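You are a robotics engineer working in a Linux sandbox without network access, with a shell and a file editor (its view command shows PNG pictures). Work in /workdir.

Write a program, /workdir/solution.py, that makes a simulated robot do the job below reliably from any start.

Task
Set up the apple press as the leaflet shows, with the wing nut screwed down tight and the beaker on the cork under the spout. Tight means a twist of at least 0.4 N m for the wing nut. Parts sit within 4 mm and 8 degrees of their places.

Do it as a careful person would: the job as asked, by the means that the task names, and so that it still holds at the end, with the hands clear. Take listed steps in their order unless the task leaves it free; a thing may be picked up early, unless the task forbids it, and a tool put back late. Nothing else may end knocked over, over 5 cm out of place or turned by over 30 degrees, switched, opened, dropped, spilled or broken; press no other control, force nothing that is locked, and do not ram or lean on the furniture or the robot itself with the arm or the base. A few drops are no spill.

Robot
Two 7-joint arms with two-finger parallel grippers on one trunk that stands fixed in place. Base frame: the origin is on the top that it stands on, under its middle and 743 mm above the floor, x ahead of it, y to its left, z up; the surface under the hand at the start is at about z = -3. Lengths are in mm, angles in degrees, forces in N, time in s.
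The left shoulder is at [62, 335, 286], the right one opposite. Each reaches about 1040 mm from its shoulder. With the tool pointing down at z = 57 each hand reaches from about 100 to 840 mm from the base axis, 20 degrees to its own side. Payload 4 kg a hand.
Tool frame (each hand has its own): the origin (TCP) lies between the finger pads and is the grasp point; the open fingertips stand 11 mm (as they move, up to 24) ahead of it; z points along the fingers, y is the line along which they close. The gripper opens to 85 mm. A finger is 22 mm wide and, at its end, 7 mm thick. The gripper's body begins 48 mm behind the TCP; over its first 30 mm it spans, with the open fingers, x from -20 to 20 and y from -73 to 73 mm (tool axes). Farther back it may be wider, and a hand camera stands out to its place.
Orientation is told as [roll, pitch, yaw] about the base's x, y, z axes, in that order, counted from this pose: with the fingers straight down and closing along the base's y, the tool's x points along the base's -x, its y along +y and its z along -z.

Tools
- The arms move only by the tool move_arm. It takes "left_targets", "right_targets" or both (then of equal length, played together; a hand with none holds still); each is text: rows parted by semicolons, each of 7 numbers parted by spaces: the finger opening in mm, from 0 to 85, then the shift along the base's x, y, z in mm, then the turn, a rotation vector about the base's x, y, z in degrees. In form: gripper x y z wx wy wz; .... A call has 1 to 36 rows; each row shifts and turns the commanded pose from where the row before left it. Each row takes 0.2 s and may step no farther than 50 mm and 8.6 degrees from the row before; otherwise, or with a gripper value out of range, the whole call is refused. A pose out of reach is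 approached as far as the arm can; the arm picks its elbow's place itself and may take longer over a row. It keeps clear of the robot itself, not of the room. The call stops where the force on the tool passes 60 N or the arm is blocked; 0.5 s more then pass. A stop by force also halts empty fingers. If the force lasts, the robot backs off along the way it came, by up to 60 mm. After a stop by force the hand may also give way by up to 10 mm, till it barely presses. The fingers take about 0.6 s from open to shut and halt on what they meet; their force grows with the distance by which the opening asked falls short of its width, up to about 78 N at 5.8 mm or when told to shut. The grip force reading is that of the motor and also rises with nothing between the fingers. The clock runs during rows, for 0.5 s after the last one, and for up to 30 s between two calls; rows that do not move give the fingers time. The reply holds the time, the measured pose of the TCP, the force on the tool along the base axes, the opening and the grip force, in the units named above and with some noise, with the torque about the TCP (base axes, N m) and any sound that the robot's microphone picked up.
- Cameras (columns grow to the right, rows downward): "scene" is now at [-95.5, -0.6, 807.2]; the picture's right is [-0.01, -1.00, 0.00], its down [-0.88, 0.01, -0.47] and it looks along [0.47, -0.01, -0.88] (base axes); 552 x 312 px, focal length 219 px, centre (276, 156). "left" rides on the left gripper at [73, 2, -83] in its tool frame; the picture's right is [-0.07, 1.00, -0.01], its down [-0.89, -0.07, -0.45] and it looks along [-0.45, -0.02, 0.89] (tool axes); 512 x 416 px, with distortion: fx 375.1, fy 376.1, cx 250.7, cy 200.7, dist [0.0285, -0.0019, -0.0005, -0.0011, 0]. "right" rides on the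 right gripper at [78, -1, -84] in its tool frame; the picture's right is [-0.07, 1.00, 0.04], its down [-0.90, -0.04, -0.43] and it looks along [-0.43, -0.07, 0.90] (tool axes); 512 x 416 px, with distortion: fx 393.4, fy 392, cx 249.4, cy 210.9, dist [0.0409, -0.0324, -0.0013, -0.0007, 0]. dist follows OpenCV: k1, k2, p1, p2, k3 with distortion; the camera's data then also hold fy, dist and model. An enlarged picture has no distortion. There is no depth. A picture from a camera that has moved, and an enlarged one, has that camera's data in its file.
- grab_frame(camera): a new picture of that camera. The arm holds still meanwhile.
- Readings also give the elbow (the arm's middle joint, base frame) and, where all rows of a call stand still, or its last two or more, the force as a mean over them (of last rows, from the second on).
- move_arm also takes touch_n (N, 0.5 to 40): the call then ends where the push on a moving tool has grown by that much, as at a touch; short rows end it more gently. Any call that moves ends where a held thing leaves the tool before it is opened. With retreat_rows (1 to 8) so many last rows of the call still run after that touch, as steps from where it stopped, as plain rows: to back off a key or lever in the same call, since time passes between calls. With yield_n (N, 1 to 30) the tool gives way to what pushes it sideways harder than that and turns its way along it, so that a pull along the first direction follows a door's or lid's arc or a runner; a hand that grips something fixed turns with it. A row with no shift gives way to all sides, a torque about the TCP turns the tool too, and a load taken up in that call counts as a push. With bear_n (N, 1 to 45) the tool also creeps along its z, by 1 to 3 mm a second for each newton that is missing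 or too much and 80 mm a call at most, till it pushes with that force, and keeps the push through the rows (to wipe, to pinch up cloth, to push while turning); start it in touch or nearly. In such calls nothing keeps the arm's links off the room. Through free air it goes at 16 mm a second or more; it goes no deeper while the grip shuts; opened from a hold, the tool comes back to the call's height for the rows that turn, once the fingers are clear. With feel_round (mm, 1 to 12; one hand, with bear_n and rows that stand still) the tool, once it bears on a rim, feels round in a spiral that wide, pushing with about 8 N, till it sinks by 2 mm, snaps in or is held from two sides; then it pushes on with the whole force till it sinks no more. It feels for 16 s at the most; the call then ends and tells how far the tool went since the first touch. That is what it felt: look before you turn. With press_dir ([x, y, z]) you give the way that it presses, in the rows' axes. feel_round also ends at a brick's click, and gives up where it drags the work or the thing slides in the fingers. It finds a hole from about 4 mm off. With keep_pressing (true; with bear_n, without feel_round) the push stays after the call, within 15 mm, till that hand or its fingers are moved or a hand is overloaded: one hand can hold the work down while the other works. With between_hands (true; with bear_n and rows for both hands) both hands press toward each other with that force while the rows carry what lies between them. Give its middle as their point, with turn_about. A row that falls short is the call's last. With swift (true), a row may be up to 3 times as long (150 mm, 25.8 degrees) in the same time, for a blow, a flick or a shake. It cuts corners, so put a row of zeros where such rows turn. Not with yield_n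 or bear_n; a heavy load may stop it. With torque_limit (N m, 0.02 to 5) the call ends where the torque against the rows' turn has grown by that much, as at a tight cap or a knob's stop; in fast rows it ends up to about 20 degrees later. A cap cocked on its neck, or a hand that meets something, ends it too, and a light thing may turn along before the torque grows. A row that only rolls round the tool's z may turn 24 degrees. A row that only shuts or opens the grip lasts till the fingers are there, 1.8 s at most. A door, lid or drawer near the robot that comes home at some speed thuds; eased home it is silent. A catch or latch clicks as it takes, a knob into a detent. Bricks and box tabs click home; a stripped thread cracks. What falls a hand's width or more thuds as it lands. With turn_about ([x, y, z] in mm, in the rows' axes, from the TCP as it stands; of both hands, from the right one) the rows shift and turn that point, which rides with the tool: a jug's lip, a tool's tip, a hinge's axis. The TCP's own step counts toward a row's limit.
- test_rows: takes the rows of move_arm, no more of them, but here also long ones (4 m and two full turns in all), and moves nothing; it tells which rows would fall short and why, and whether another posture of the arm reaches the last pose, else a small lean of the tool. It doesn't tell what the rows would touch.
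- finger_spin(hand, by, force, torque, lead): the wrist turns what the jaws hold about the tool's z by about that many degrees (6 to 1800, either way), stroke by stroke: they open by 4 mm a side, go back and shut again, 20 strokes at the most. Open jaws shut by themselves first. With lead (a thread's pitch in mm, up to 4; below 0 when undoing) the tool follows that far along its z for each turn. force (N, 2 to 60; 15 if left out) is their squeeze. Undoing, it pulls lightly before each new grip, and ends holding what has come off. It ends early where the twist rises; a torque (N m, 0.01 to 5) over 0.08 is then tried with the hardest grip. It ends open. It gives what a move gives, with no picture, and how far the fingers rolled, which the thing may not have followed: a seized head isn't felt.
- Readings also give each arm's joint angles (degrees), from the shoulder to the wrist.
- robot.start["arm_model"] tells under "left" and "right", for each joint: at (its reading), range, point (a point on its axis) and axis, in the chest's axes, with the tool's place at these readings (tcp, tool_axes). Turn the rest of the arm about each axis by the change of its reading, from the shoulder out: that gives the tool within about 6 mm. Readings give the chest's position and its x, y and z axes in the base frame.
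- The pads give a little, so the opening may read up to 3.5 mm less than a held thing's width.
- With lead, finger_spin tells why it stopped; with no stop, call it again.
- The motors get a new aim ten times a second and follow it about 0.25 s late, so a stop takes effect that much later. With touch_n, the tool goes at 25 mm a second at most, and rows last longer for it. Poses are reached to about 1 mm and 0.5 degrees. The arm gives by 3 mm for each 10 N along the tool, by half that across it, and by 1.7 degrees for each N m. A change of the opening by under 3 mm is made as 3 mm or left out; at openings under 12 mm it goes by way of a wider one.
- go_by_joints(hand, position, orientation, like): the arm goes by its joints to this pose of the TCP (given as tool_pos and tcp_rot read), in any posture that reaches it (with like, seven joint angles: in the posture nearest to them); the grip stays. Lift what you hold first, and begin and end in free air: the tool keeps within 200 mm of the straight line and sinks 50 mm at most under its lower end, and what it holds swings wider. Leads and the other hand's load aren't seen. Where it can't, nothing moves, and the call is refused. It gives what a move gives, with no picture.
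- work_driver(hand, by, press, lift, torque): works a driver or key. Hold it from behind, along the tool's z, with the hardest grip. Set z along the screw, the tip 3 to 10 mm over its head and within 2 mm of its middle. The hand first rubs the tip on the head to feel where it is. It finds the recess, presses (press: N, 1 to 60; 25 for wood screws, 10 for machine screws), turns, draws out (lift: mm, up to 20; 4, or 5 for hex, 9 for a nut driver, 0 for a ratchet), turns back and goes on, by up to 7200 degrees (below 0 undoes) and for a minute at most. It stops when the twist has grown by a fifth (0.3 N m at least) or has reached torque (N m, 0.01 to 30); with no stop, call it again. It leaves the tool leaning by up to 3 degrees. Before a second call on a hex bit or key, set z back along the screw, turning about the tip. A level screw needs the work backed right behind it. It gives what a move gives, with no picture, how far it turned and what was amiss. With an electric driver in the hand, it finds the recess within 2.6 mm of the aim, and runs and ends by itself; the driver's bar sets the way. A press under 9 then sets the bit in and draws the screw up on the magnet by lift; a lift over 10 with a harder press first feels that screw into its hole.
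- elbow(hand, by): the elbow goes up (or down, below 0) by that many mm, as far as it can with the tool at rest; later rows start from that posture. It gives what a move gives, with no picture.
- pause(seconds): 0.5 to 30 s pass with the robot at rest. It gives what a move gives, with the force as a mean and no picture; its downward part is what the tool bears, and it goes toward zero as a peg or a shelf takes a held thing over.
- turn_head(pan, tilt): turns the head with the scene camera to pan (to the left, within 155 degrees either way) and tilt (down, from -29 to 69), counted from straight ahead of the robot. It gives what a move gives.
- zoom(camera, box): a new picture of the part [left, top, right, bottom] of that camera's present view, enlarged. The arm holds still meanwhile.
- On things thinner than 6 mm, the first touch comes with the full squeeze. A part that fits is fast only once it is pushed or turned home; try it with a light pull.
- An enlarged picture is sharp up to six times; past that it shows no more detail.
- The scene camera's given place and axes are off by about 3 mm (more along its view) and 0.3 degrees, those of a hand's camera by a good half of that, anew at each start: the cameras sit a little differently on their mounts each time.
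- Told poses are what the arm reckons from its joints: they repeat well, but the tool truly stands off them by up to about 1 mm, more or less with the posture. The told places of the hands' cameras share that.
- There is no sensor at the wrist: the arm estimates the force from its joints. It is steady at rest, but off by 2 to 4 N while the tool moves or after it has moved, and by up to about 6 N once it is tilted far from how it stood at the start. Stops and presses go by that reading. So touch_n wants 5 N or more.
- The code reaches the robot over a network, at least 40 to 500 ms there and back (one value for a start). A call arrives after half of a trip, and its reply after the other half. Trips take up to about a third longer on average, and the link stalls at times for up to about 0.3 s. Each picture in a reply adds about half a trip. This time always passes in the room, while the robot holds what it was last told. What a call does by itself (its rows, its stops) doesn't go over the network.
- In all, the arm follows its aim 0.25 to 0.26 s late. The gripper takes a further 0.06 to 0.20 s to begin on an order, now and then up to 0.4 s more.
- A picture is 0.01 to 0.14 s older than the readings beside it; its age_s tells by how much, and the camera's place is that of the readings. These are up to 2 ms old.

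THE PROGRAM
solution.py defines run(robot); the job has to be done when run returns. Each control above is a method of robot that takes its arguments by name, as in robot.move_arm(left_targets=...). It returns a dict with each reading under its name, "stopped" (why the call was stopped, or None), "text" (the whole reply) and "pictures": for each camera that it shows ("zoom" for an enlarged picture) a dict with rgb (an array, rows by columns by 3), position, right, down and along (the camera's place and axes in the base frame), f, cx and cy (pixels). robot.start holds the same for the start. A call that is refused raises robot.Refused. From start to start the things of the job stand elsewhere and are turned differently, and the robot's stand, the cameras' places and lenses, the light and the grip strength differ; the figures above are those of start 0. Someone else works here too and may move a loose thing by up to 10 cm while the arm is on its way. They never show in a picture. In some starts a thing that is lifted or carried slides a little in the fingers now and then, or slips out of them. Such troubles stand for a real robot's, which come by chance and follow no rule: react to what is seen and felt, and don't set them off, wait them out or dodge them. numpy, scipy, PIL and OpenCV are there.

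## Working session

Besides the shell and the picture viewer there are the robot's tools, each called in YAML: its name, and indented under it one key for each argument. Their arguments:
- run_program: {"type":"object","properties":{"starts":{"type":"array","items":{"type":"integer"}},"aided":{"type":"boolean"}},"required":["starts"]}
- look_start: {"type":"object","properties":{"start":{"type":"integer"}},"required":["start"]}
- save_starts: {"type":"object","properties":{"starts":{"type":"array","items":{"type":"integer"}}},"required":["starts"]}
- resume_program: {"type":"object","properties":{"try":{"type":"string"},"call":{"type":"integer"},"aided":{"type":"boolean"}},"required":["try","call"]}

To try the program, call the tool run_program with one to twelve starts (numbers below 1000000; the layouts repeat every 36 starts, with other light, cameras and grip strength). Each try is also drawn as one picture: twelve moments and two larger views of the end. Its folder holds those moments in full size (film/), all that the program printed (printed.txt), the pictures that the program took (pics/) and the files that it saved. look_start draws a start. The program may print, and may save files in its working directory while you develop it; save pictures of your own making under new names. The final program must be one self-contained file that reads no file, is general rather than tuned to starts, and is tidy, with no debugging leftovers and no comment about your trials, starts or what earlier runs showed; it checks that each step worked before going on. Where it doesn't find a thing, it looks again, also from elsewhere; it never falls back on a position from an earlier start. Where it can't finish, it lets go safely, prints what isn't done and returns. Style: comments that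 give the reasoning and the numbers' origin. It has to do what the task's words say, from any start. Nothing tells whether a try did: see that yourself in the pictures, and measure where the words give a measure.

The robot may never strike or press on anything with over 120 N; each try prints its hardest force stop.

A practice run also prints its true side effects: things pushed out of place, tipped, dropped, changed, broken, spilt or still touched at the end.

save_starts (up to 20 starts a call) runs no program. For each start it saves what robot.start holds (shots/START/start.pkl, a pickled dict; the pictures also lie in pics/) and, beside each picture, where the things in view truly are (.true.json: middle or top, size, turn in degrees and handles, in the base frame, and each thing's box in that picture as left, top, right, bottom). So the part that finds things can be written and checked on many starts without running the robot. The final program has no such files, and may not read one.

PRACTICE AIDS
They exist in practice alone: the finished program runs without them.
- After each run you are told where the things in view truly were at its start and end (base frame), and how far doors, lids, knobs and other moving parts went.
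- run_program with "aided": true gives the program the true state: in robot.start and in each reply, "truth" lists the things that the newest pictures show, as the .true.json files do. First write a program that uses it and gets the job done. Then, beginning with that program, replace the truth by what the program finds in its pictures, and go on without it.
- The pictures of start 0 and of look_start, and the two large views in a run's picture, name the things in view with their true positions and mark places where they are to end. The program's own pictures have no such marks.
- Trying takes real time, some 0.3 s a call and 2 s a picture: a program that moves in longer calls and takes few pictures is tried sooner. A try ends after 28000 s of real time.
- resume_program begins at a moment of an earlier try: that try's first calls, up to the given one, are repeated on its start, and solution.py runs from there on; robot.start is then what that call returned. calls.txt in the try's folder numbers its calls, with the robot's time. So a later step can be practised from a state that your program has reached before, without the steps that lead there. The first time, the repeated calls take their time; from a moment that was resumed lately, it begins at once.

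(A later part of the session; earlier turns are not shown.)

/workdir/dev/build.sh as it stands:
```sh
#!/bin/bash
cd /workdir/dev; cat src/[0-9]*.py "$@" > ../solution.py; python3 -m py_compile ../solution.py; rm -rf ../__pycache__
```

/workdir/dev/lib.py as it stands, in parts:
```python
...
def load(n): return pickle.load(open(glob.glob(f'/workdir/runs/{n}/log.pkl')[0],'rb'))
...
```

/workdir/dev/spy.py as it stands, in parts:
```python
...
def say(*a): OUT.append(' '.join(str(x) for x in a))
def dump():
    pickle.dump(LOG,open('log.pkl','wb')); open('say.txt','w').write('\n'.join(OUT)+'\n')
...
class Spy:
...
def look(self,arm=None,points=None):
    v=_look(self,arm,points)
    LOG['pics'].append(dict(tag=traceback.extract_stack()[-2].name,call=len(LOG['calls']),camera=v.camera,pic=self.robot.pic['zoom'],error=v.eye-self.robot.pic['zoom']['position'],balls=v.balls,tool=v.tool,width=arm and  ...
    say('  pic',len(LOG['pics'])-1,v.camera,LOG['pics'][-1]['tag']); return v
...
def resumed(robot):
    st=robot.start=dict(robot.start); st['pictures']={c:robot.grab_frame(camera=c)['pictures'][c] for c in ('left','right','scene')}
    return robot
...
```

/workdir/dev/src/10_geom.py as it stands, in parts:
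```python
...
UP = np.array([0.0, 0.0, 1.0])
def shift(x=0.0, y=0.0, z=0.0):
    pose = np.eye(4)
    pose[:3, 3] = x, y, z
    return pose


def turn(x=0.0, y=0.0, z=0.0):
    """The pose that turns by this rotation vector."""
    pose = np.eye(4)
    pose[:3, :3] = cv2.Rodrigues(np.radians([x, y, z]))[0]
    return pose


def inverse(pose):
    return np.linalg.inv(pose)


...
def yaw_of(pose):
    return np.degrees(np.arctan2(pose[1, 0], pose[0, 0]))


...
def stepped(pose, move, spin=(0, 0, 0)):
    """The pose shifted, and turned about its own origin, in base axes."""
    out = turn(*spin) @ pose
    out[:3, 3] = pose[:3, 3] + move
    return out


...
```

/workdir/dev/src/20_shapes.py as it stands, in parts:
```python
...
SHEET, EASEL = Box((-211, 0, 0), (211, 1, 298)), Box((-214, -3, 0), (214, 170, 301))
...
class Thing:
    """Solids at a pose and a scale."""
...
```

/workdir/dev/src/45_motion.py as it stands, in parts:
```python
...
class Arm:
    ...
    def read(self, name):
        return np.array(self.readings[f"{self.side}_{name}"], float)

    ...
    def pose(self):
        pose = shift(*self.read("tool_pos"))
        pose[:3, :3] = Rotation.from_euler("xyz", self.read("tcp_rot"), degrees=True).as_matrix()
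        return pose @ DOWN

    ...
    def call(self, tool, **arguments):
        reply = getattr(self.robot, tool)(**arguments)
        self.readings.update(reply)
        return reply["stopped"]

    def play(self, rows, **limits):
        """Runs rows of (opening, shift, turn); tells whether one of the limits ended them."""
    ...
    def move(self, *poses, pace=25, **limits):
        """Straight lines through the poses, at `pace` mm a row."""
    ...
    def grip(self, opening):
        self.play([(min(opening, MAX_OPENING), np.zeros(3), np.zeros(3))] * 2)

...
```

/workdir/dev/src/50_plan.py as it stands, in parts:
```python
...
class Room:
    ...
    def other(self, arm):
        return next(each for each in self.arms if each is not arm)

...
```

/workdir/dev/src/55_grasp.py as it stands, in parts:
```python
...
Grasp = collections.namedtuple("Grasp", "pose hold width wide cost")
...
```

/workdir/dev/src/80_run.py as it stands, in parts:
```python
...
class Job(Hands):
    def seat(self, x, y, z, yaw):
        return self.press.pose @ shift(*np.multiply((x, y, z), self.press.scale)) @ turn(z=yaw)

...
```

```bash
cd /workdir/dev; for s in 13 11 10; do tail -22 ../runs/016_start$s/say.txt | grep -E '^(@|>|  #)' | tail -4| cut -c1-200; done; cat > mkstate.py <<'E'
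# usage: mkstate.py RUN CALL -> st.py
import sys,pickle,base64,numpy as np
L=pickle.load(open(f'../runs/{sys.argv[1]}/log.pkl','rb')); S=L['state'][int(sys.argv[2])]
def plain(x):
    if isinstance(x,np.ndarray): return 'np.array(%r)'%x.tolist()
    if isinstance(x,(list,tuple)): return '['+','.join(map(plain,x))+']'
    if isinstance(x,dict): return '{'+','.join('%r:%s'%(k,plain(v)) for k,v in x.items())+'}'
    return repr(float(x)) if isinstance(x,np.floating) else repr(x)
open('st.py','w').write('STATE='+plain(S)+'''
def restore(robot):
    robot=resumed(Spy(robot)); J=Job(robot); S=STATE; T=lambda t:t and Thing(*t)
    if robot.truth: TS[:]=[S['press'][2],0]
    J.press=T(S['press']); J.leaflet=S['leaflet'] and Thing(*S['leaflet'],[EASEL]); J.loose=[T(t) for t in S['loose']]; J.head_error=S['head']
    for t,s in S['fitted']: J.fitted.append(T(t)); J.fitted[-1].seat=s
    for a,e,(h,g,aim,o) in zip(J.arms,S['err'],S['held']): a.camera_error=e; a.held=T(h); a.grasp=g and Grasp(*g); a.aim=aim; a.opening=o
    return J
''')
E
grep -n "EASEL" src/35_find.py; cat src/10_geom.py | sed -n 1,95p
```

```text
>hold x [-0.2 -0.1  0.4 -0.  -0.1  0.1] sup 0.89 sh 1.00 err [ 0.4 -0.   1.8] yaw -0 tilt 0/0
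@ 230 NUT
>hold x [-0.3 -0.   0.6 -0.   0.3  0. ] sup 0.87 sh 0.97 err [1.  0.3 1.1] yaw -0 tilt 0/0
@ 264 NUT
>hold x [ 0.6  0.  -0.9  0.  -0.1  0. ] sup 0.86 sh 0.99 err [ 0.3 -0.5 -1. ] yaw -1 tilt 1/0
@ 229 NUT
153:    return Thing("leaflet", sheet.pose, sheet.scale, [EASEL]) if sure else None
import collections
import contextlib
import copy
import functools
import itertools

import cv2
import numpy as np
from scipy import ndimage, signal
from scipy.sparse.csgraph import dijkstra
from scipy.spatial.distance import cdist
from scipy.spatial.transform import Rotation

# --------------------------------------------------------------------------------------
# Geometry. Lengths are in mm, angles in degrees; a pose is a 4 x 4 matrix.
# --------------------------------------------------------------------------------------

UP = np.array([0.0, 0.0, 1.0])


def shift(x=0.0, y=0.0, z=0.0):
    pose = np.eye(4)
    pose[:3, 3] = x, y, z
    return pose


def turn(x=0.0, y=0.0, z=0.0):
    """The pose that turns by this rotation vector."""
    pose = np.eye(4)
    pose[:3, :3] = cv2.Rodrigues(np.radians([x, y, z]))[0]
    return pose


def inverse(pose):
    return np.linalg.inv(pose)


def apply(pose, points):
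    return np.asarray(points, float) @ pose[:3, :3].T + pose[:3, 3]


def norm(vectors):
    return np.sqrt(np.sum(np.square(vectors), axis=-1))


def wrap(angle, period=360):
    return (angle + period / 2) % period - period / 2


def yaw_of(pose):
    return np.degrees(np.arctan2(pose[1, 0], pose[0, 0]))


def tilt_of(pose):
    return np.degrees(np.arccos(np.clip(pose[2, 2], -1, 1)))


def step_between(a, b):
    """The shift and the rotation vector, in base axes, that lead from pose a to pose b."""
    spin = Rotation.from_matrix(b[:3, :3] @ a[:3, :3].T).as_rotvec(degrees=True)
    return b[:3, 3] - a[:3, 3], spin


def stepped(pose, move, spin=(0, 0, 0)):
    """The pose shifted, and turned about its own origin, in base axes."""
    out = turn(*spin) @ pose
    out[:3, 3] = pose[:3, 3] + move
    return out


def slab(start, ray, low, high):
    """The stretch of t over which start + t * ray lies between low and high."""
    ray = np.where(np.abs(ray) < 1e-9, 1e-9, ray)
    a, b = (low - start) / ray, (high - start) / ray
    return np.minimum(a, b), np.maximum(a, b)


def line_samples(a, b):
    """Points along an edge with its direction; the rounded corners are left out."""
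    a, b = np.array(a, float), np.array(b, float)
    length = norm(b - a)
    count = int(np.clip(length // 3, 1, 30))
    along = (np.arange(count) + 1.0) / (count + 1)
    return np.c_[a + along[:, None] * (b - a), np.tile((b - a) / length, (count, 1))]


class Box:
    """A solid between two corners."""

    def __init__(self, low, high):
        self.low, self.high = np.minimum(low, high) * 1.0, np.maximum(low, high) * 1.0
        self.corners = np.array(list(itertools.product(*zip(self.low, self.high))))
        self.rims = np.vstack([line_samples(a, b)
                               for a, b in itertools.combinations(self.corners, 2)
                               if np.count_nonzero(a != b) == 1])
```

```bash
cd /workdir/dev; python3 mkstate.py 016_start13 230; cat > x5.py <<'E'
def work(J):
    a=[a for a in J.arms if a.held][0]; b=J.other(a); s=J.press.scale; R=J.robot
    def N(tag):
        J.look(a); t=[t for t in R.truth if t['name']=='wing nut'][0]; r=a.readings
        say('  N',tag,t['centre'],'yaw',t['yaw'],'tilt',t['tilt'],t['foot_top_z'],'| own z %.1f'%(((a.pose@hold)[2,3]-J.table)/s),'allow',r.get(a.side+" joints allow a turn about the tool's z of"),r.get('heard'))
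    hold=a.held.pose; seat=J.seat(0,0,220,0); seat=seat@turn(z=yaw_of(a.aim@hold)-yaw_of(seat))
    at=lambda z,yaw=0: seat@shift(z=z)@turn(z=yaw)@inverse(hold)
    a.move(at(40)); N('hover'); say([t for t in R.truth if t['name'] in('pressure plate',)])
    a.move(at(10),pace=2,touch_n=8); N('touch')
    for k in range(4):
        c=seat[:3,3]-a.pose[:3,3]
        st=a.call('move_arm',**{a.side+'_targets':'; '.join(['0 0 0 0 0 0 -7.5']*6)},bear_n=8,turn_about=c.tolist(),torque_limit=0.6); N('turn'); say(a.readings['text'].split('\n')[-1])
    a.aim=a.pose; a.grip(a.width+8); N('open'); a.move(stepped(a.aim,25*UP)); N('up')
def run(robot):
    try: work(restore(robot))
    except Exception: say(traceback.format_exc())
    dump()
E
./build.sh aid.py spy.py dbg.py st.py x5.py
```

```text
(no output)
```

resume_program:
  try: "016_start13"
  call: 230
  aided: true

```text
start 13: the program ran to its end; ended at 538 s after 19 calls; force stops 0; side effects: none; picture: runs/025_start13/film.png
truly, at the start (base frame, mm): drain board middle [467.0, 129.0, 9.0], turned 105.0 degrees; press basket middle [198.0, 173.0, 32.0], turned 42.0 degrees; half-moon plate middle [645.0, 301.0, 10.0], turned -99.0 degrees; half-moon plate middle [444.0, -177.0, 10.0], turned 74.0 degrees; notched block middle [368.0, -330.0, 8.0], turned 89.0 degrees; notched block middle [142.0, 13.0, 8.0], turned -72.0 degrees; notched block middle [239.0, -474.0, 8.0], turned -152.0 degrees; notched block middle [445.0, -14.0, 8.0], turned -108.0 degrees; pressure plate middle [345.0, 347.0, 8.0], turned -103.0 degrees; enamel beaker middle [280.0, -245.0, 23.0], turned 70.0 degrees; wing nut middle [200.0, -164.0, 10.0], turned -108.0 degrees
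truly, at the end (base frame, mm): drain board middle [329.0, -10.0, 88.0], turned 105.0 degrees; press basket middle [329.0, -9.0, 118.0], turned 23.0 degrees; half-moon plate middle [356.0, -9.0, 148.0], turned -90.0 degrees; half-moon plate middle [303.0, -9.0, 148.0], turned 90.0 degrees; notched block middle [353.0, -10.0, 180.0], turned 90.0 degrees; notched block middle [330.0, -33.0, 165.0], turned 0.0 degrees; notched block middle [306.0, -9.0, 180.0], turned 90.0 degrees; notched block middle [330.0, 14.0, 165.0], turned 0.0 degrees; pressure plate middle [330.0, -10.0, 199.0], turned 177.0 degrees; enamel beaker middle [280.0, -245.0, 23.0], turned 70.0 degrees; wing nut middle [329.0, -10.0, 231.0], turned -169.0 degrees
```

```bash
cd /workdir; d=$(ls -dt runs/* | head -1); echo $d;  grep -vE '^  (pic)' $d/say.txt | cut -c1-250; ls $d/pics; tail -3 $d/calls.txt
```

```text
runs/025_start13
  #4 t519 mo l [329.5 -10.3 280.1] F [-0.8  0.5  2.3] T [0.04, -0.06, 0.06] w 24.8 43.3 
  N hover [329.0, -10.0, 261.0] yaw 10.0 tilt 0 [249.0, 272.0] | own z 261.8 allow [290.0, -170.0] None
[{'name': 'pressure plate', 'centre': [330.0, -10.0, 199.0], 'size': [75.0, 75.0, 19.0], 'yaw': 177.0, 'tilt': 0, 'foot_top_z': [190.0, 209.0]}]
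  #6 t524 mo l [329.6 -10.9 252.1] F [ 0.5 -0.4  5.1] T [-0.01, 0.17, 0.05] w 24.8 43.3 
  N touch [329.0, -10.0, 232.0] yaw 10.0 tilt 0 [221.0, 244.0] | own z 232.4 allow [300.0, -170.0] None
  #8 t526 mo l [329.2 -11.4 251.9] F [-1.1 -0.8  6.8] T [0.07, -0.04, 0.07] w 24.8 42.9 
  N turn [329.0, -10.0, 232.0] yaw -35.0 tilt 0 [221.0, 244.0] | own z 232.2 allow [250.0, -220.0] None
head pan, tilt: [-10.5, 60.8]
  #10 t529 mo l [328.7 -11.5 251.9] F [-0.4 -1.9  6. ] T [-0.18, -0.09, -0.04] w 24.8 42.5 
  N turn [329.0, -10.0, 232.0] yaw -79.0 tilt 0 [220.0, 243.0] | own z 232.2 allow [210.0, -260.0] None
head pan, tilt: [-10.5, 60.8]
  #12 t531 mo l [328.  -11.4 251.6] F [ 2.4 -5.1  6.7] T [0.28, 0.4, -0.03] w 24.8 42.8 
  N turn [329.0, -10.0, 232.0] yaw -124.0 tilt 0 [220.0, 243.0] | own z 231.9 allow [160.0, -310.0] None
head pan, tilt: [-10.5, 60.8]
  #14 t534 mo l [327.7 -10.9 251.4] F [-0.2 -5.7  8. ] T [0.16, -0.19, 0.06] w 24.8 42.8 
  N turn [329.0, -10.0, 231.0] yaw -169.0 tilt 0 [220.0, 243.0] | own z 231.7 allow [120.0, -350.0] None
head pan, tilt: [-10.5, 60.8]
  #16 t536 mo l [327.7 -10.9 251.4] F [-0.2 -1.   2.5] T [0.29, -0.12, 0.03] w 33.2 0.0 
  N open [329.0, -10.0, 231.0] yaw -169.0 tilt 0 [220.0, 243.0] | own z 231.7 allow [120.0, -350.0] None
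  #18 t538 mo l [326.9  -7.6 272.6] F [-0.1 -0.7  3.2] T [0.19, -0.02, -0.12] w 33.2 0.0 
  N up [329.0, -10.0, 231.0] yaw -169.0 tilt 0 [220.0, 243.0] | own z 253.9 allow [120.0, -350.0] None
271_zoom.json
271_zoom.png
272_left.json
272_left.png
273_right.json
273_right.png
274_scene.json
274_scene.png
276_zoom.json
276_zoom.png
278_zoom.json
278_zoom.png
280_zoom.json
280_zoom.png
282_zoom.json
282_zoom.png
284_zoom.json
284_zoom.png
286_zoom.json
286_zoom.png
288_zoom.json
288_zoom.png
290_zoom.json
290_zoom.png
247 536.4 s zoom
248 537.6 s move_arm
249 538.0 s zoom
```

```bash
cd /workdir/dev; cat > x5.py <<'E'
def work(J):
    a=[a for a in J.arms if a.held][0]; b=J.other(a); s=J.press.scale; R=J.robot
    def N(tag):
        J.look(a); t=[t for t in R.truth if t['name']=='wing nut'][0]; r=a.readings
        say('  N',tag,t['centre'],'yaw',t['yaw'],'own %.0f'%yaw_of(a.pose@hold),'tilt',t['tilt'],t['foot_top_z'],[(q['yaw'],q['foot_top_z']) for q in R.truth if q['name']=='pressure plate'],r.pop('heard',None))
    hold=a.held.pose; seat=J.seat(0,0,220,0); seat=seat@turn(z=yaw_of(a.aim@hold)-yaw_of(seat))
    at=lambda z,yaw=0: seat@shift(z=z)@turn(z=yaw)@inverse(hold)
    a.move(at(40)); a.move(at(4),pace=2,touch_n=8); N('touch'); z=(inverse(seat)@a.pose@hold)[2,3]; w=a.width
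    a.move(*[at(z-1.5+y/360*1.7,y) for y in range(-30,-181,-30)],torque_limit=0.5); N('first')
    hold=a.grasp.hold
    for k in range(20):
        z-=0.8
        a.grip(w+16); a.move(stepped(a.aim,25*UP),at(z+26,-90),at(z+26),at(z+2)); a.grip(w-2.5)
        st=a.move(at(z+1.6,-90),at(z+1.2,-180),torque_limit=0.3); N(k)
        if st: break
    a.grip(0)
    for k in range(14):
        a.move(stepped(a.aim,0*UP,(0,0,-2))); N('t')
        if abs(a.read('wrist_torque')[2])>1.0: break
    a.grip(w+10); N('open')
def run(robot):
    try: work(restore(robot))
    except Exception: say(traceback.format_exc())
    dump()
E
./build.sh aid.py spy.py dbg.py st.py x5.py
```

```text
(no output)
```

resume_program:
  try: "016_start13"
  call: 230
  aided: true

```text
start 13: the program ran to its end; ended at 764 s after 92 calls; force stops 0; side effects: sr press nut is still touched; picture: runs/026_start13/film.png
truly, at the start (base frame, mm): drain board middle [467.0, 129.0, 9.0], turned 105.0 degrees; press basket middle [198.0, 173.0, 32.0], turned 42.0 degrees; half-moon plate middle [645.0, 301.0, 10.0], turned -99.0 degrees; half-moon plate middle [444.0, -177.0, 10.0], turned 74.0 degrees; notched block middle [368.0, -330.0, 8.0], turned 89.0 degrees; notched block middle [142.0, 13.0, 8.0], turned -72.0 degrees; notched block middle [239.0, -474.0, 8.0], turned -152.0 degrees; notched block middle [445.0, -14.0, 8.0], turned -108.0 degrees; pressure plate middle [345.0, 347.0, 8.0], turned -103.0 degrees; enamel beaker middle [280.0, -245.0, 23.0], turned 70.0 degrees; wing nut middle [200.0, -164.0, 10.0], turned -108.0 degrees
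truly, at the end (base frame, mm): drain board middle [329.0, -10.0, 88.0], turned 105.0 degrees; press basket middle [329.0, -9.0, 118.0], turned 23.0 degrees; half-moon plate middle [356.0, -9.0, 148.0], turned -90.0 degrees; half-moon plate middle [303.0, -9.0, 148.0], turned 90.0 degrees; notched block middle [352.0, -10.0, 180.0], turned 90.0 degrees; notched block middle [330.0, -32.0, 165.0], turned 0.0 degrees; notched block middle [306.0, -9.0, 180.0], turned 89.0 degrees; notched block middle [330.0, 14.0, 165.0], turned 0.0 degrees; pressure plate middle [330.0, -10.0, 199.0], turned 177.0 degrees; enamel beaker middle [280.0, -245.0, 23.0], turned 70.0 degrees; wing nut middle [329.0, -10.0, 220.0], turned -25.0 degrees
```

```bash
cd /workdir; d=$(ls -dt runs/* | head -1); echo $d;  grep -vE '^  (pic)' $d/say.txt | grep -B1 -E '^  N|rror' | grep -v '^--' | cut -c1-200
```

```text
runs/026_start13
  #5 t523 mo l [329.3 -10.7 252.3] F [1.6 2.9 4.1] T [-0.39, 0.33, 0.06] w 24.8 42.7 stopped in row 18 (left hand): touch
  N touch [329.0, -10.0, 232.0] yaw 10.0 own -170 tilt 0 [221.0, 244.0] [(177.0, [190.0, 209.0])] None
  #7 t530 mo l [327.8 -10.8 251.4] F [-2.  -1.8  1.6] T [0.09, 0.07, 0.02] w 24.8 42.4 
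  N first [329.0, -10.0, 231.0] yaw -170.0 own 10 tilt 0 [220.0, 243.0] [(177.0, [190.0, 209.0])] None
  #12 t545 mo l [328.5 -11.  252.4] F [-3.9 -0.7  2.5] T [-0.08, -0.04, 0.03] w 24.8 17.1 
  N 0 [329.0, -10.0, 231.0] yaw 10.0 own 10 tilt 0 [219.0, 242.0] [(177.0, [190.0, 209.0])] None
  #17 t561 mo l [328.  -10.9 252.2] F [-3.6 -2.7  2.5] T [0.27, -0.06, -0.03] w 24.8 16.8 
  N 1 [329.0, -10.0, 230.0] yaw -169.0 own 10 tilt 0 [218.0, 241.0] [(177.0, [190.0, 209.0])] None
  #22 t577 mo l [328.1 -11.1 251.9] F [-2.7  0.   1.7] T [-0.24, 0.01, -0.08] w 24.8 16.6 
  N 2 [329.0, -10.0, 229.0] yaw 12.0 own 10 tilt 0 [217.0, 240.0] [(177.0, [190.0, 209.0])] None
  #27 t592 mo l [328.4 -10.8 251.5] F [-2.2 -1.7  2.7] T [-0.04, 0.07, -0.07] w 24.8 17.5 
  N 3 [329.0, -10.0, 228.0] yaw -168.0 own 10 tilt 0 [217.0, 240.0] [(177.0, [190.0, 209.0])] None
  #32 t610 mo l [328.5 -10.7 251.5] F [-2.2 -1.1  1.1] T [-0.15, 0.01, 0.04] w 24.8 16.8 
  N 4 [329.0, -10.0, 227.0] yaw 14.0 own 10 tilt 0 [216.0, 239.0] [(177.0, [190.0, 209.0])] None
  #37 t626 mo l [330.1 -10.4 251.8] F [0.6 0.4 1.3] T [-0.33, -0.19, -0.06] w 23.2 32.2 
  N 5 [329.0, -10.0, 226.0] yaw -148.0 own 10 tilt 0 [215.0, 238.0] [(177.0, [190.0, 209.0])] None
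  #42 t642 mo l [328.7 -10.6 250.7] F [ 0.4 -3.6  2.1] T [0.25, 0.23, -0.02] w 22.7 41.6 
  N 6 [329.0, -10.0, 226.0] yaw 32.0 own 10 tilt 0 [214.0, 237.0] [(177.0, [190.0, 209.0])] None
  #47 t658 mo l [328.4 -10.9 250.9] F [-2.3 -2.   0. ] T [-0.06, 0.04, -0.07] w 22.7 41.2 
  N 7 [329.0, -10.0, 225.0] yaw -148.0 own 9 tilt 0 [213.0, 236.0] [(177.0, [190.0, 209.0])] None
  #52 t673 mo l [328.5 -10.6 250.6] F [-1.7 -2.2  3.8] T [-0.02, 0.16, -0.06] w 22.7 41.5 
  N 8 [329.0, -10.0, 224.0] yaw 33.0 own 10 tilt 0 [212.0, 236.0] [(177.0, [190.0, 209.0])] None
  #57 t688 mo l [328.7 -10.5 250.5] F [-0.8 -1.4  0.7] T [-0.05, 0.34, 0.08] w 22.7 41.1 
  N 9 [329.0, -10.0, 223.0] yaw -148.0 own 10 tilt 0 [212.0, 235.0] [(177.0, [190.0, 209.0])] None
  #62 t704 mo l [328.5 -10.7 250.4] F [-2.3 -2.   2. ] T [0.08, -0.08, -0.11] w 22.7 41.3 
  N 10 [329.0, -10.0, 222.0] yaw 32.0 own 10 tilt 0 [211.0, 234.0] [(177.0, [190.0, 209.0])] None
  #67 t719 mo l [328.5 -10.7 250.7] F [-1.2 -2.4  1.6] T [-0.06, 0.04, -0.08] w 22.7 41.6 
  N 11 [329.0, -10.0, 221.0] yaw -147.0 own 10 tilt 0 [210.0, 233.0] [(177.0, [190.0, 209.0])] None
  #72 t734 mo l [328.2 -10.8 250.2] F [-0.9 -1.2  1.7] T [0.07, 0.03, -0.06] w 22.7 41.6 
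  N 12 [329.0, -10.0, 221.0] yaw 32.0 own 10 tilt 0 [209.0, 232.0] [(177.0, [190.0, 209.0])] None
  #77 t747 mo l [329.1 -10.7 252. ] F [-1.6  1.7  1.5] T [-0.12, -0.17, -0.2] w 21.6 0.1 stopped in row 7 (left hand): the torque grew by the amount asked; the commanded pose is now the measured one
  N 13 [329.0, -10.0, 220.0] yaw -6.0 own 148 tilt 0 [209.0, 232.0] [(177.0, [190.0, 209.0])] None
  #80 t754 mo l [330.1 -11.  252.9] F [ 1.6 -0.3  3.6] T [-0.01, 0.25, 0.74] w 12.7 43.1 
  N t [329.0, -10.0, 220.0] yaw -22.0 own 147 tilt 0 [209.0, 232.0] [(177.0, [190.0, 209.0])] None
  #82 t756 mo l [330.4 -10.8 252.8] F [ 1.1 -0.3  4.5] T [-0.03, 0.16, 0.78] w 13.2 42.8 
  N t [329.0, -10.0, 220.0] yaw -22.0 own 145 tilt 0 [209.0, 232.0] [(177.0, [190.0, 209.0])] None
  #84 t758 mo l [330.6 -10.9 252.9] F [4.  1.  4.3] T [-0.22, 0.3, 0.85] w 13.5 43.1 
  N t [329.0, -10.0, 220.0] yaw -23.0 own 143 tilt 0 [209.0, 232.0] [(177.0, [190.0, 209.0])] None
  #86 t759 mo l [330.6 -10.8 253.4] F [2.2 0.1 5.4] T [-0.13, 0.18, 0.82] w 13.5 42.3 
  N t [329.0, -10.0, 220.0] yaw -23.0 own 141 tilt 0 [209.0, 232.0] [(177.0, [190.0, 209.0])] None
  #88 t761 mo l [330.8 -10.5 253.7] F [ 2.6 -0.4  6.6] T [-0.01, 0.29, 0.71] w 14.0 43.2 
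  N t [329.0, -10.0, 220.0] yaw -24.0 own 139 tilt 0 [209.0, 232.0] [(177.0, [190.0, 209.0])] None
  #90 t762 mo l [331.2 -10.3 253.7] F [1.6 0.1 6.5] T [-0.1, 0.18, 0.61] w 14.0 42.4 
  N t [329.0, -10.0, 220.0] yaw -25.0 own 137 tilt 0 [209.0, 232.0] [(177.0, [190.0, 209.0])] None
```

```bash
cd /workdir/dev; cat > x5.py <<'E'
def work(J):
    a=[a for a in J.arms if a.held][0]; b=J.other(a); s=J.press.scale; R=J.robot
    def N(tag):
        J.look(a); t=[t for t in R.truth if t['name']=='wing nut'][0]; r=a.readings
        say('  N',tag,'z',a.pose[2,3],'aim %.1f'%a.aim[2,3],'Tz',a.read('wrist_torque')[2],'w',a.width,'yaw',t['yaw'],'own %.0f'%yaw_of(a.pose@hold),t['foot_top_z'],[(q['yaw'],q['foot_top_z']) for q in R.truth if q['name']=='pressure plate'],r.pop('heard',None))
    Z=np.zeros(3)
    for rows,k in (([(0,0.04*UP,Z)]*30,{}),([(0,0.04*UP,-3*UP)]*30,{}),([(0,0.04*UP,3*UP)]*30,dict(torque_limit=1)),([(0,0.14*UP,Z)]*30,{})):
        z=a.pose[2,3]; a.play(rows,**k); say('  N dz',a.pose[2,3]-z)
    hold=a.held.pose; seat=J.seat(0,0,220,0); seat=seat@turn(z=yaw_of(a.aim@hold)-yaw_of(seat)); a.aim[2,3]=a.pose[2,3]
    at=lambda z,yaw=0: seat@shift(z=z)@turn(z=yaw)@inverse(hold)
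    a.move(at(40)); a.move(at(4),pace=2,touch_n=8); N('touch'); z=(inverse(seat)@a.pose@hold)[2,3]; w=a.width
    hold=a.grasp.hold
    for k in range(20):
        a.grip(w+16); a.move(stepped(a.aim,25*UP),at(z+26,-90*(k>0)),at(z+26),at(z+1)); a.grip(0)
        st=a.move(at(z+1,-90),at(z+1,-180),torque_limit=0.35); N(k); z-=0.85
        if st: break
    for k in range(25):
        a.move(stepped(a.aim,0*UP,(0,0,-4))); N('t')
    a.grip(w+10); N('open')
def run(robot):
    try: work(restore(robot))
    except Exception: say(traceback.format_exc())
    dump()
E
./build.sh aid.py spy.py dbg.py st.py x5.py
```

```text
(no output)
```

resume_program:
  try: "016_start13"
  call: 230
  aided: true

```text
start 13: the program ran to its end; ended at 822 s after 137 calls; force stops 0; side effects: none; picture: runs/027_start13/film.png
truly, at the start (base frame, mm): drain board middle [467.0, 129.0, 9.0], turned 105.0 degrees; press basket middle [198.0, 173.0, 32.0], turned 42.0 degrees; half-moon plate middle [645.0, 301.0, 10.0], turned -99.0 degrees; half-moon plate middle [444.0, -177.0, 10.0], turned 74.0 degrees; notched block middle [368.0, -330.0, 8.0], turned 89.0 degrees; notched block middle [142.0, 13.0, 8.0], turned -72.0 degrees; notched block middle [239.0, -474.0, 8.0], turned -152.0 degrees; notched block middle [445.0, -14.0, 8.0], turned -108.0 degrees; pressure plate middle [345.0, 347.0, 8.0], turned -103.0 degrees; enamel beaker middle [280.0, -245.0, 23.0], turned 70.0 degrees; wing nut middle [200.0, -164.0, 10.0], turned -108.0 degrees
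truly, at the end (base frame, mm): drain board middle [329.0, -10.0, 88.0], turned 105.0 degrees; press basket middle [329.0, -9.0, 118.0], turned 23.0 degrees; half-moon plate middle [356.0, -9.0, 148.0], turned -90.0 degrees; half-moon plate middle [303.0, -8.0, 148.0], turned 90.0 degrees; notched block middle [352.0, -10.0, 180.0], turned 88.0 degrees; notched block middle [329.0, -32.0, 165.0], turned -1.0 degrees; notched block middle [306.0, -8.0, 180.0], turned 88.0 degrees; notched block middle [330.0, 14.0, 165.0], turned -1.0 degrees; pressure plate middle [330.0, -10.0, 199.0], turned 175.0 degrees; enamel beaker middle [280.0, -245.0, 23.0], turned 70.0 degrees; wing nut middle [329.0, -10.0, 220.0], turned -57.0 degrees
```

```bash
cd /workdir; d=$(ls -dt runs/* | head -1); echo $d;  grep -E '^  N|rror|stopped' $d/say.txt | cut -c1-200
```

```text
runs/027_start13
  N dz 0.0999999999999659
  N dz 0.8000000000000114
  N dz -0.8000000000000114
  N dz 3.5
  #9 t551 mo l [329.6 -10.7 252. ] F [-0.6  1.5  2.2] T [-0.08, -0.11, 0.01] w 24.8 42.9 stopped in row 19 (left hand): touch
  N touch z 252.0 aim 252.0 Tz 0.01 w 24.8 yaw 10.0 own -170 [221.0, 244.0] [(177.0, [190.0, 209.0])] None
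  N 0 z 251.9 aim 251.9 Tz 0.04 w 24.8 yaw -170.0 own 10 [220.0, 243.0] [(177.0, [190.0, 209.0])] None
  N 1 z 249.8 aim 251.0 Tz -0.04 w 24.8 yaw 10.0 own 10 [219.0, 242.0] [(177.0, [190.0, 209.0])] None
  N 2 z 248.8 aim 250.2 Tz -0.07 w 24.8 yaw -170.0 own 10 [218.0, 241.0] [(177.0, [190.0, 209.0])] None
  N 3 z 247.3 aim 249.3 Tz -0.13 w 24.8 yaw 10.0 own 10 [217.0, 240.0] [(177.0, [190.0, 209.0])] None
  N 4 z 246.9 aim 248.5 Tz 0.01 w 24.8 yaw -170.0 own 10 [217.0, 240.0] [(177.0, [190.0, 209.0])] None
  N 5 z 245.2 aim 247.6 Tz -0.04 w 24.8 yaw 10.0 own 10 [216.0, 239.0] [(177.0, [190.0, 209.0])] None
  N 6 z 244.1 aim 246.8 Tz -0.02 w 24.8 yaw -171.0 own 9 [215.0, 238.0] [(177.0, [190.0, 209.0])] None
  N 7 z 243.0 aim 245.9 Tz 0.02 w 24.8 yaw 9.0 own 10 [214.0, 237.0] [(177.0, [190.0, 209.0])] None
  N 8 z 242.1 aim 245.1 Tz -0.07 w 24.8 yaw -171.0 own 10 [213.0, 236.0] [(177.0, [190.0, 209.0])] None
  N 9 z 240.5 aim 244.2 Tz 0.04 w 24.8 yaw 9.0 own 10 [212.0, 235.0] [(177.0, [190.0, 209.0])] None
  N 10 z 239.6 aim 243.4 Tz -0.11 w 24.8 yaw -171.0 own 10 [212.0, 235.0] [(177.0, [190.0, 209.0])] None
  N 11 z 238.0 aim 242.5 Tz -0.15 w 24.8 yaw 9.0 own 10 [211.0, 234.0] [(177.0, [190.0, 209.0])] None
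  N 12 z 237.0 aim 241.7 Tz -0.12 w 24.8 yaw -171.0 own 10 [210.0, 233.0] [(177.0, [190.0, 209.0])] None
  N 13 z 235.8 aim 240.8 Tz 0.07 w 24.8 yaw 8.0 own 10 [209.0, 232.0] [(177.0, [190.0, 209.0])] None
  #84 t780 mo l [329.1 -10.8 235.6] F [ 1.9 -0.5  3. ] T [0.15, 0.3, -0.19] w 24.8 42.9 stopped in row 3 (left hand): the torque grew by the amount asked; the commanded pose is now the measured one
  N 14 z 235.6 aim 235.6 Tz -0.19 w 24.8 yaw 6.0 own -176 [209.0, 232.0] [(177.0, [190.0, 209.0])] None
  N t z 235.6 aim 235.6 Tz 0.2 w 24.8 yaw 6.0 own -180 [209.0, 232.0] [(177.0, [190.0, 209.0])] None
  N t z 235.6 aim 235.6 Tz 0.07 w 24.3 yaw 6.0 own 176 [209.0, 232.0] [(177.0, [190.0, 209.0])] None
  N t z 235.6 aim 235.6 Tz -0.02 w 24.0 yaw 6.0 own 172 [209.0, 232.0] [(177.0, [190.0, 209.0])] None
  N t z 235.6 aim 235.6 Tz -0.13 w 23.5 yaw 6.0 own 168 [209.0, 232.0] [(177.0, [190.0, 209.0])] None
  N t z 235.6 aim 235.6 Tz 0.12 w 23.2 yaw 6.0 own 164 [209.0, 232.0] [(177.0, [190.0, 209.0])] None
  N t z 235.6 aim 235.6 Tz 0.25 w 23.2 yaw 2.0 own 160 [209.0, 232.0] [(177.0, [190.0, 209.0])] None
  N t z 235.6 aim 235.6 Tz 0.2 w 22.7 yaw -1.0 own 156 [209.0, 232.0] [(177.0, [190.0, 209.0])] None
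  N t z 235.6 aim 235.6 Tz 0.41 w 22.7 yaw -5.0 own 152 [209.0, 232.0] [(177.0, [190.0, 209.0])] None
  N t z 235.6 aim 235.6 Tz 0.4 w 23.2 yaw -8.0 own 149 [209.0, 232.0] [(177.0, [190.0, 209.0])] None
  N t z 235.6 aim 235.6 Tz 0.47 w 23.2 yaw -12.0 own 145 [209.0, 232.0] [(177.0, [190.0, 209.0])] None
  N t z 235.6 aim 235.6 Tz 0.5 w 23.2 yaw -15.0 own 141 [209.0, 232.0] [(177.0, [190.0, 209.0])] None
  N t z 235.6 aim 235.6 Tz 0.6 w 23.2 yaw -19.0 own 137 [209.0, 232.0] [(177.0, [190.0, 209.0])] None
  N t z 235.5 aim 235.6 Tz 0.64 w 23.5 yaw -19.0 own 133 [209.0, 232.0] [(177.0, [190.0, 209.0])] None
  N t z 235.5 aim 235.6 Tz 0.72 w 24.0 yaw -21.0 own 129 [209.0, 232.0] [(177.0, [190.0, 209.0])] None
  N t z 235.5 aim 235.6 Tz 0.65 w 24.0 yaw -24.0 own 125 [209.0, 232.0] [(177.0, [190.0, 209.0])] None
  N t z 235.5 aim 235.6 Tz 0.85 w 24.0 yaw -28.0 own 122 [209.0, 232.0] [(177.0, [190.0, 209.0])] None
  N t z 235.5 aim 235.6 Tz 0.84 w 24.3 yaw -31.0 own 118 [209.0, 232.0] [(177.0, [190.0, 209.0])] None
  N t z 235.4 aim 235.6 Tz 1.03 w 24.3 yaw -35.0 own 114 [209.0, 232.0] [(177.0, [190.0, 209.0])] None
  N t z 235.4 aim 235.6 Tz 1.11 w 24.8 yaw -38.0 own 110 [209.0, 232.0] [(177.0, [190.0, 209.0])] None
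  N t z 235.4 aim 235.6 Tz 1.32 w 24.8 yaw -41.0 own 106 [209.0, 232.0] [(176.0, [190.0, 209.0])] None
  N t z 235.4 aim 235.6 Tz 1.56 w 25.1 yaw -45.0 own 102 [209.0, 232.0] [(176.0, [190.0, 209.0])] None
  N t z 235.4 aim 235.6 Tz 1.92 w 25.1 yaw -48.0 own 99 [209.0, 232.0] [(176.0, [190.0, 209.0])] None
  N t z 235.4 aim 235.6 Tz 2.01 w 25.7 yaw -51.0 own 95 [209.0, 232.0] [(176.0, [190.0, 209.0])] None
  N t z 235.4 aim 235.6 Tz 2.23 w 25.9 yaw -54.0 own 92 [209.0, 232.0] [(176.0, [190.0, 209.0])] None
  N t z 235.4 aim 235.6 Tz 2.35 w 26.7 yaw -57.0 own 88 [209.0, 232.0] [(175.0, [190.0, 209.0])] None
  N open z 235.3 aim 235.6 Tz -0.01 w 35.1 yaw -57.0 own 84 [209.0, 232.0] [(175.0, [190.0, 209.0])] None
```

```bash
cd /workdir/dev; cat ed.py; sed -n 1,45p src/40_arm.py; cat mock.py tplan.py tp.sh
```

```text
def sub(f,a,b,n=1):
    p='/workdir/dev/src/'+f if '/' not in f else f
    s=open(p).read(); assert s.count(a)>=1,('missing',f,a); assert n==0 or s.count(a)==n,('count',s.count(a),a)
    open(p,'w').write(s.replace(a,b))
def cut(f,a,b,new):
    p='/workdir/dev/src/'+f if '/' not in f else f
    s=open(p).read(); assert s.count(a)==1,(s.count(a),a); i=s.index(a); j=s.index(b,i+1) if b else len(s)
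    open(p,'w').write(s[:i]+new+s[j:])


# --------------------------------------------------------------------------------------
# The arms' kinematics. The robot does not keep its links off the room, so the program
# picks every posture itself and checks it first, with the arm as a string of balls.
# --------------------------------------------------------------------------------------

DOWN = np.diag([-1.0, 1, -1, 1])   # the tool's axes at roll = pitch = yaw = 0
JOINT_MARGIN = 2.0                 # degrees kept from each joint's end

# Balls in the tool frame that enclose the fingers, gripper, camera and wrist housing.
HAND_BALLS = np.array([[0, -28, -2, 30], [0, 28, -2, 30], [0, -40, -62, 44], [0, 40, -62, 44],
                       [-10, 0, -115, 52], [80, 0, -98, 32], [55, -25, -153, 36],
                       [55, 25, -153, 36], [0, 0, -185, 43], [0, 0, -230, 43]], float)
# Balls on the links: from which joint to which, how far between them, how far along the
# first one's axis (the joints' housings stand out sideways), and the radius.
LINK_BALLS = np.array([[0, 1, 0.5, 0, 50], [1, 3, 0, -25, 52], [1, 3, 0, 25, 52]]
                      + [[1, 3, t, 0, r] for t, r in zip(np.arange(1, 8) / 8,
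                                                         (66, 60, 52, 50, 52, 60, 66))]
                      + [[3, 5, 0, -25, 52], [3, 5, 0, 25, 52]]
                      + [[3, 5, t, 0, r] for t, r in zip(np.arange(1, 7) / 7,
                                                         (66, 60, 50, 44, 44, 52))]
                      + [[5, 6, 0, -20, 44], [5, 6, 0, 20, 44], [5, 6, 0.25, 0, 52]])
SHOULDER, FOREARM = 3, 13   # so many balls stay at the shoulder; the first beyond the elbow
WRIST = np.r_[:len(LINK_BALLS), len(LINK_BALLS) + np.array([8, 9])]   # all up to the gripper


def column(bottom, top, radius):
    """Balls along a line."""
    count = int(norm(np.subtract(top, bottom)) / radius * 1.3) + 2
    return np.c_[np.linspace(bottom, top, count), np.full(count, radius)]


class Chain:
    """One arm's joints, from robot.start["arm_model"]; postures come in rows of seven."""

    def __init__(self, start, side):
        model = start["arm_model"][side]
        chest = shift(*start["chest position"])
        chest[:3, :3] = np.transpose(start["chest axes"])
        self.at, self.ends = np.array(model["at"]), np.transpose(model["range"])
        self.points = apply(chest, model["point"])
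        self.axes = np.array(model["axis"]) @ chest[:3, :3].T
        self.axes /= norm(self.axes)[:, None]
        self.cross = np.array([np.cross(np.eye(3), axis) for axis in self.axes])
from lib import *
class Mock:
    def __init__(s,st): s.start=st
def setq(arm,q):
    P=arm.chain.forward(q)[0][0]; r=arm.readings; h=arm.side
    r[h+'_joint angles']=q; r[h+'_tool_pos']=P[:3,3]; r[h+'_tcp_rot']=Rotation.from_matrix((P@DOWN)[:3,:3]).as_euler('xyz',degrees=True); arm.aim=P
N=[0,0]
def swing(arm,q): N[0]+=1; N[1]+=np.abs(q-arm.posture).max(); setq(arm,q)
Arm.swing=swing
def setup(n):
    st=shot(n); T=truth(n); s,table=scale_table(T); rd=dict(st); arms=[Arm(Mock(st),rd,h) for h in ('left','right')]
    P,s,lf=pickle.load(open('presses.pkl','rb'))[n]; press=Thing('press',P,s)
    if n==31: lf=pickle.load(open('presses.pkl','rb'))[1003][2]
    R=Planner(arms); R.press=press; R.fixtures=true_fixtures(T,press)[:1]+[Thing('leaflet',lf[0],lf[1],[EASEL])]; R.loose=[from_truth(t,s,table) for t in T if t['name'] in KIND]
    return R,arms,press,s
from mock import *
def do(R,p,L,seats):
    a=L.arm; R.approach(L); setq(a,L.postures[-1]); a.held=p.at(L.grasp.hold); R.loose.remove(p)
    M=R.placing(a,a.held,L.grasp,seats)
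    if not M: raise Trouble('noplace')
    R.approach(M); setq(a,M.postures[-1])
    P=M.poses[2]@a.held.pose; a.held=None; return p.at(P)
for n in map(int,sys.argv[1:]):
    t0=time.time(); N[:]=0,0
    R,arms,press,s=setup(n); out=[]
    for kind,seats in seat_list(press):
        while seats:
            c=[p for p in R.loose if p.kind==kind]
            if not c: R.fitted.append(Thing(kind,seats.pop(),s)); continue
            for p in c:
                L=R.choose(p,seats)
                if L: break
            try:
                if not L:
                    L,spot=R.relay(p,seats)
                    if not L: raise Trouble('noplan')
                    out.append('R%.1f/%.0f'%(L.grasp.cost,L.cost)); p=do(R,p,L,[spot]); R.loose.append(p); L=R.choose(p,seats)
                    if not L: raise Trouble('noplan2')
                q=do(R,p,L,seats); R.fitted.append(q)
                seats.pop(int(np.argmin([norm(p.at(x).centre-q.centre) for x in seats])))
                out.append('%s%.1f'%(kind[:2],L.grasp.cost))
            except Trouble as e:
                out.append('**%s %s %s**'%(kind,e,p.centre[:2].round()))
                if 'free way' in str(e):
                    tb=e.__traceback__; names=[]
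                    while tb.tb_next: tb=tb.tb_next; names.append(tb.tb_frame.f_code.co_name)
                    l=tb.tb_frame.f_locals; a=l['arm']; g=R.gaps(a,l['nodes'][:2],a.held,True); g0=R.gaps(a,l['nodes'][:2],a.held); out.append('\n   %s held %s nodes %d it %d gaps %s %s alone %s from %s to %s\n'%(names[1],bool(a.held),len(l['nodes']),l['_'],g.min(1).round(),g.argmin(1),g0.min(1).round(),*l['nodes'][:2].astype(int)))
                for a in arms: a.held=None
                if p in R.loose: R.loose.remove(p)
                R.fitted.append(p.at(seats.pop()))
    print(n,' '.join(out),'hops',N[0],'cpu %.0f'%(time.time()-t0),flush=True)
export OMP_NUM_THREADS=1 OPENBLAS_NUM_THREADS=1; python3 tplan.py $(seq 0 17) 46 47 > /tmp/o1 2>&1 & python3 tplan.py $(seq 18 35) 83 1003 1007 >/tmp/o2 2>&1; wait; cat /tmp/o1 /tmp/o2 | sed -E 's/ (dr|ba|ha|bl|pr|wi|be)[01]\.[0-9]//g; s/hops //; s/cpu //' | tr '\n' ';'
```

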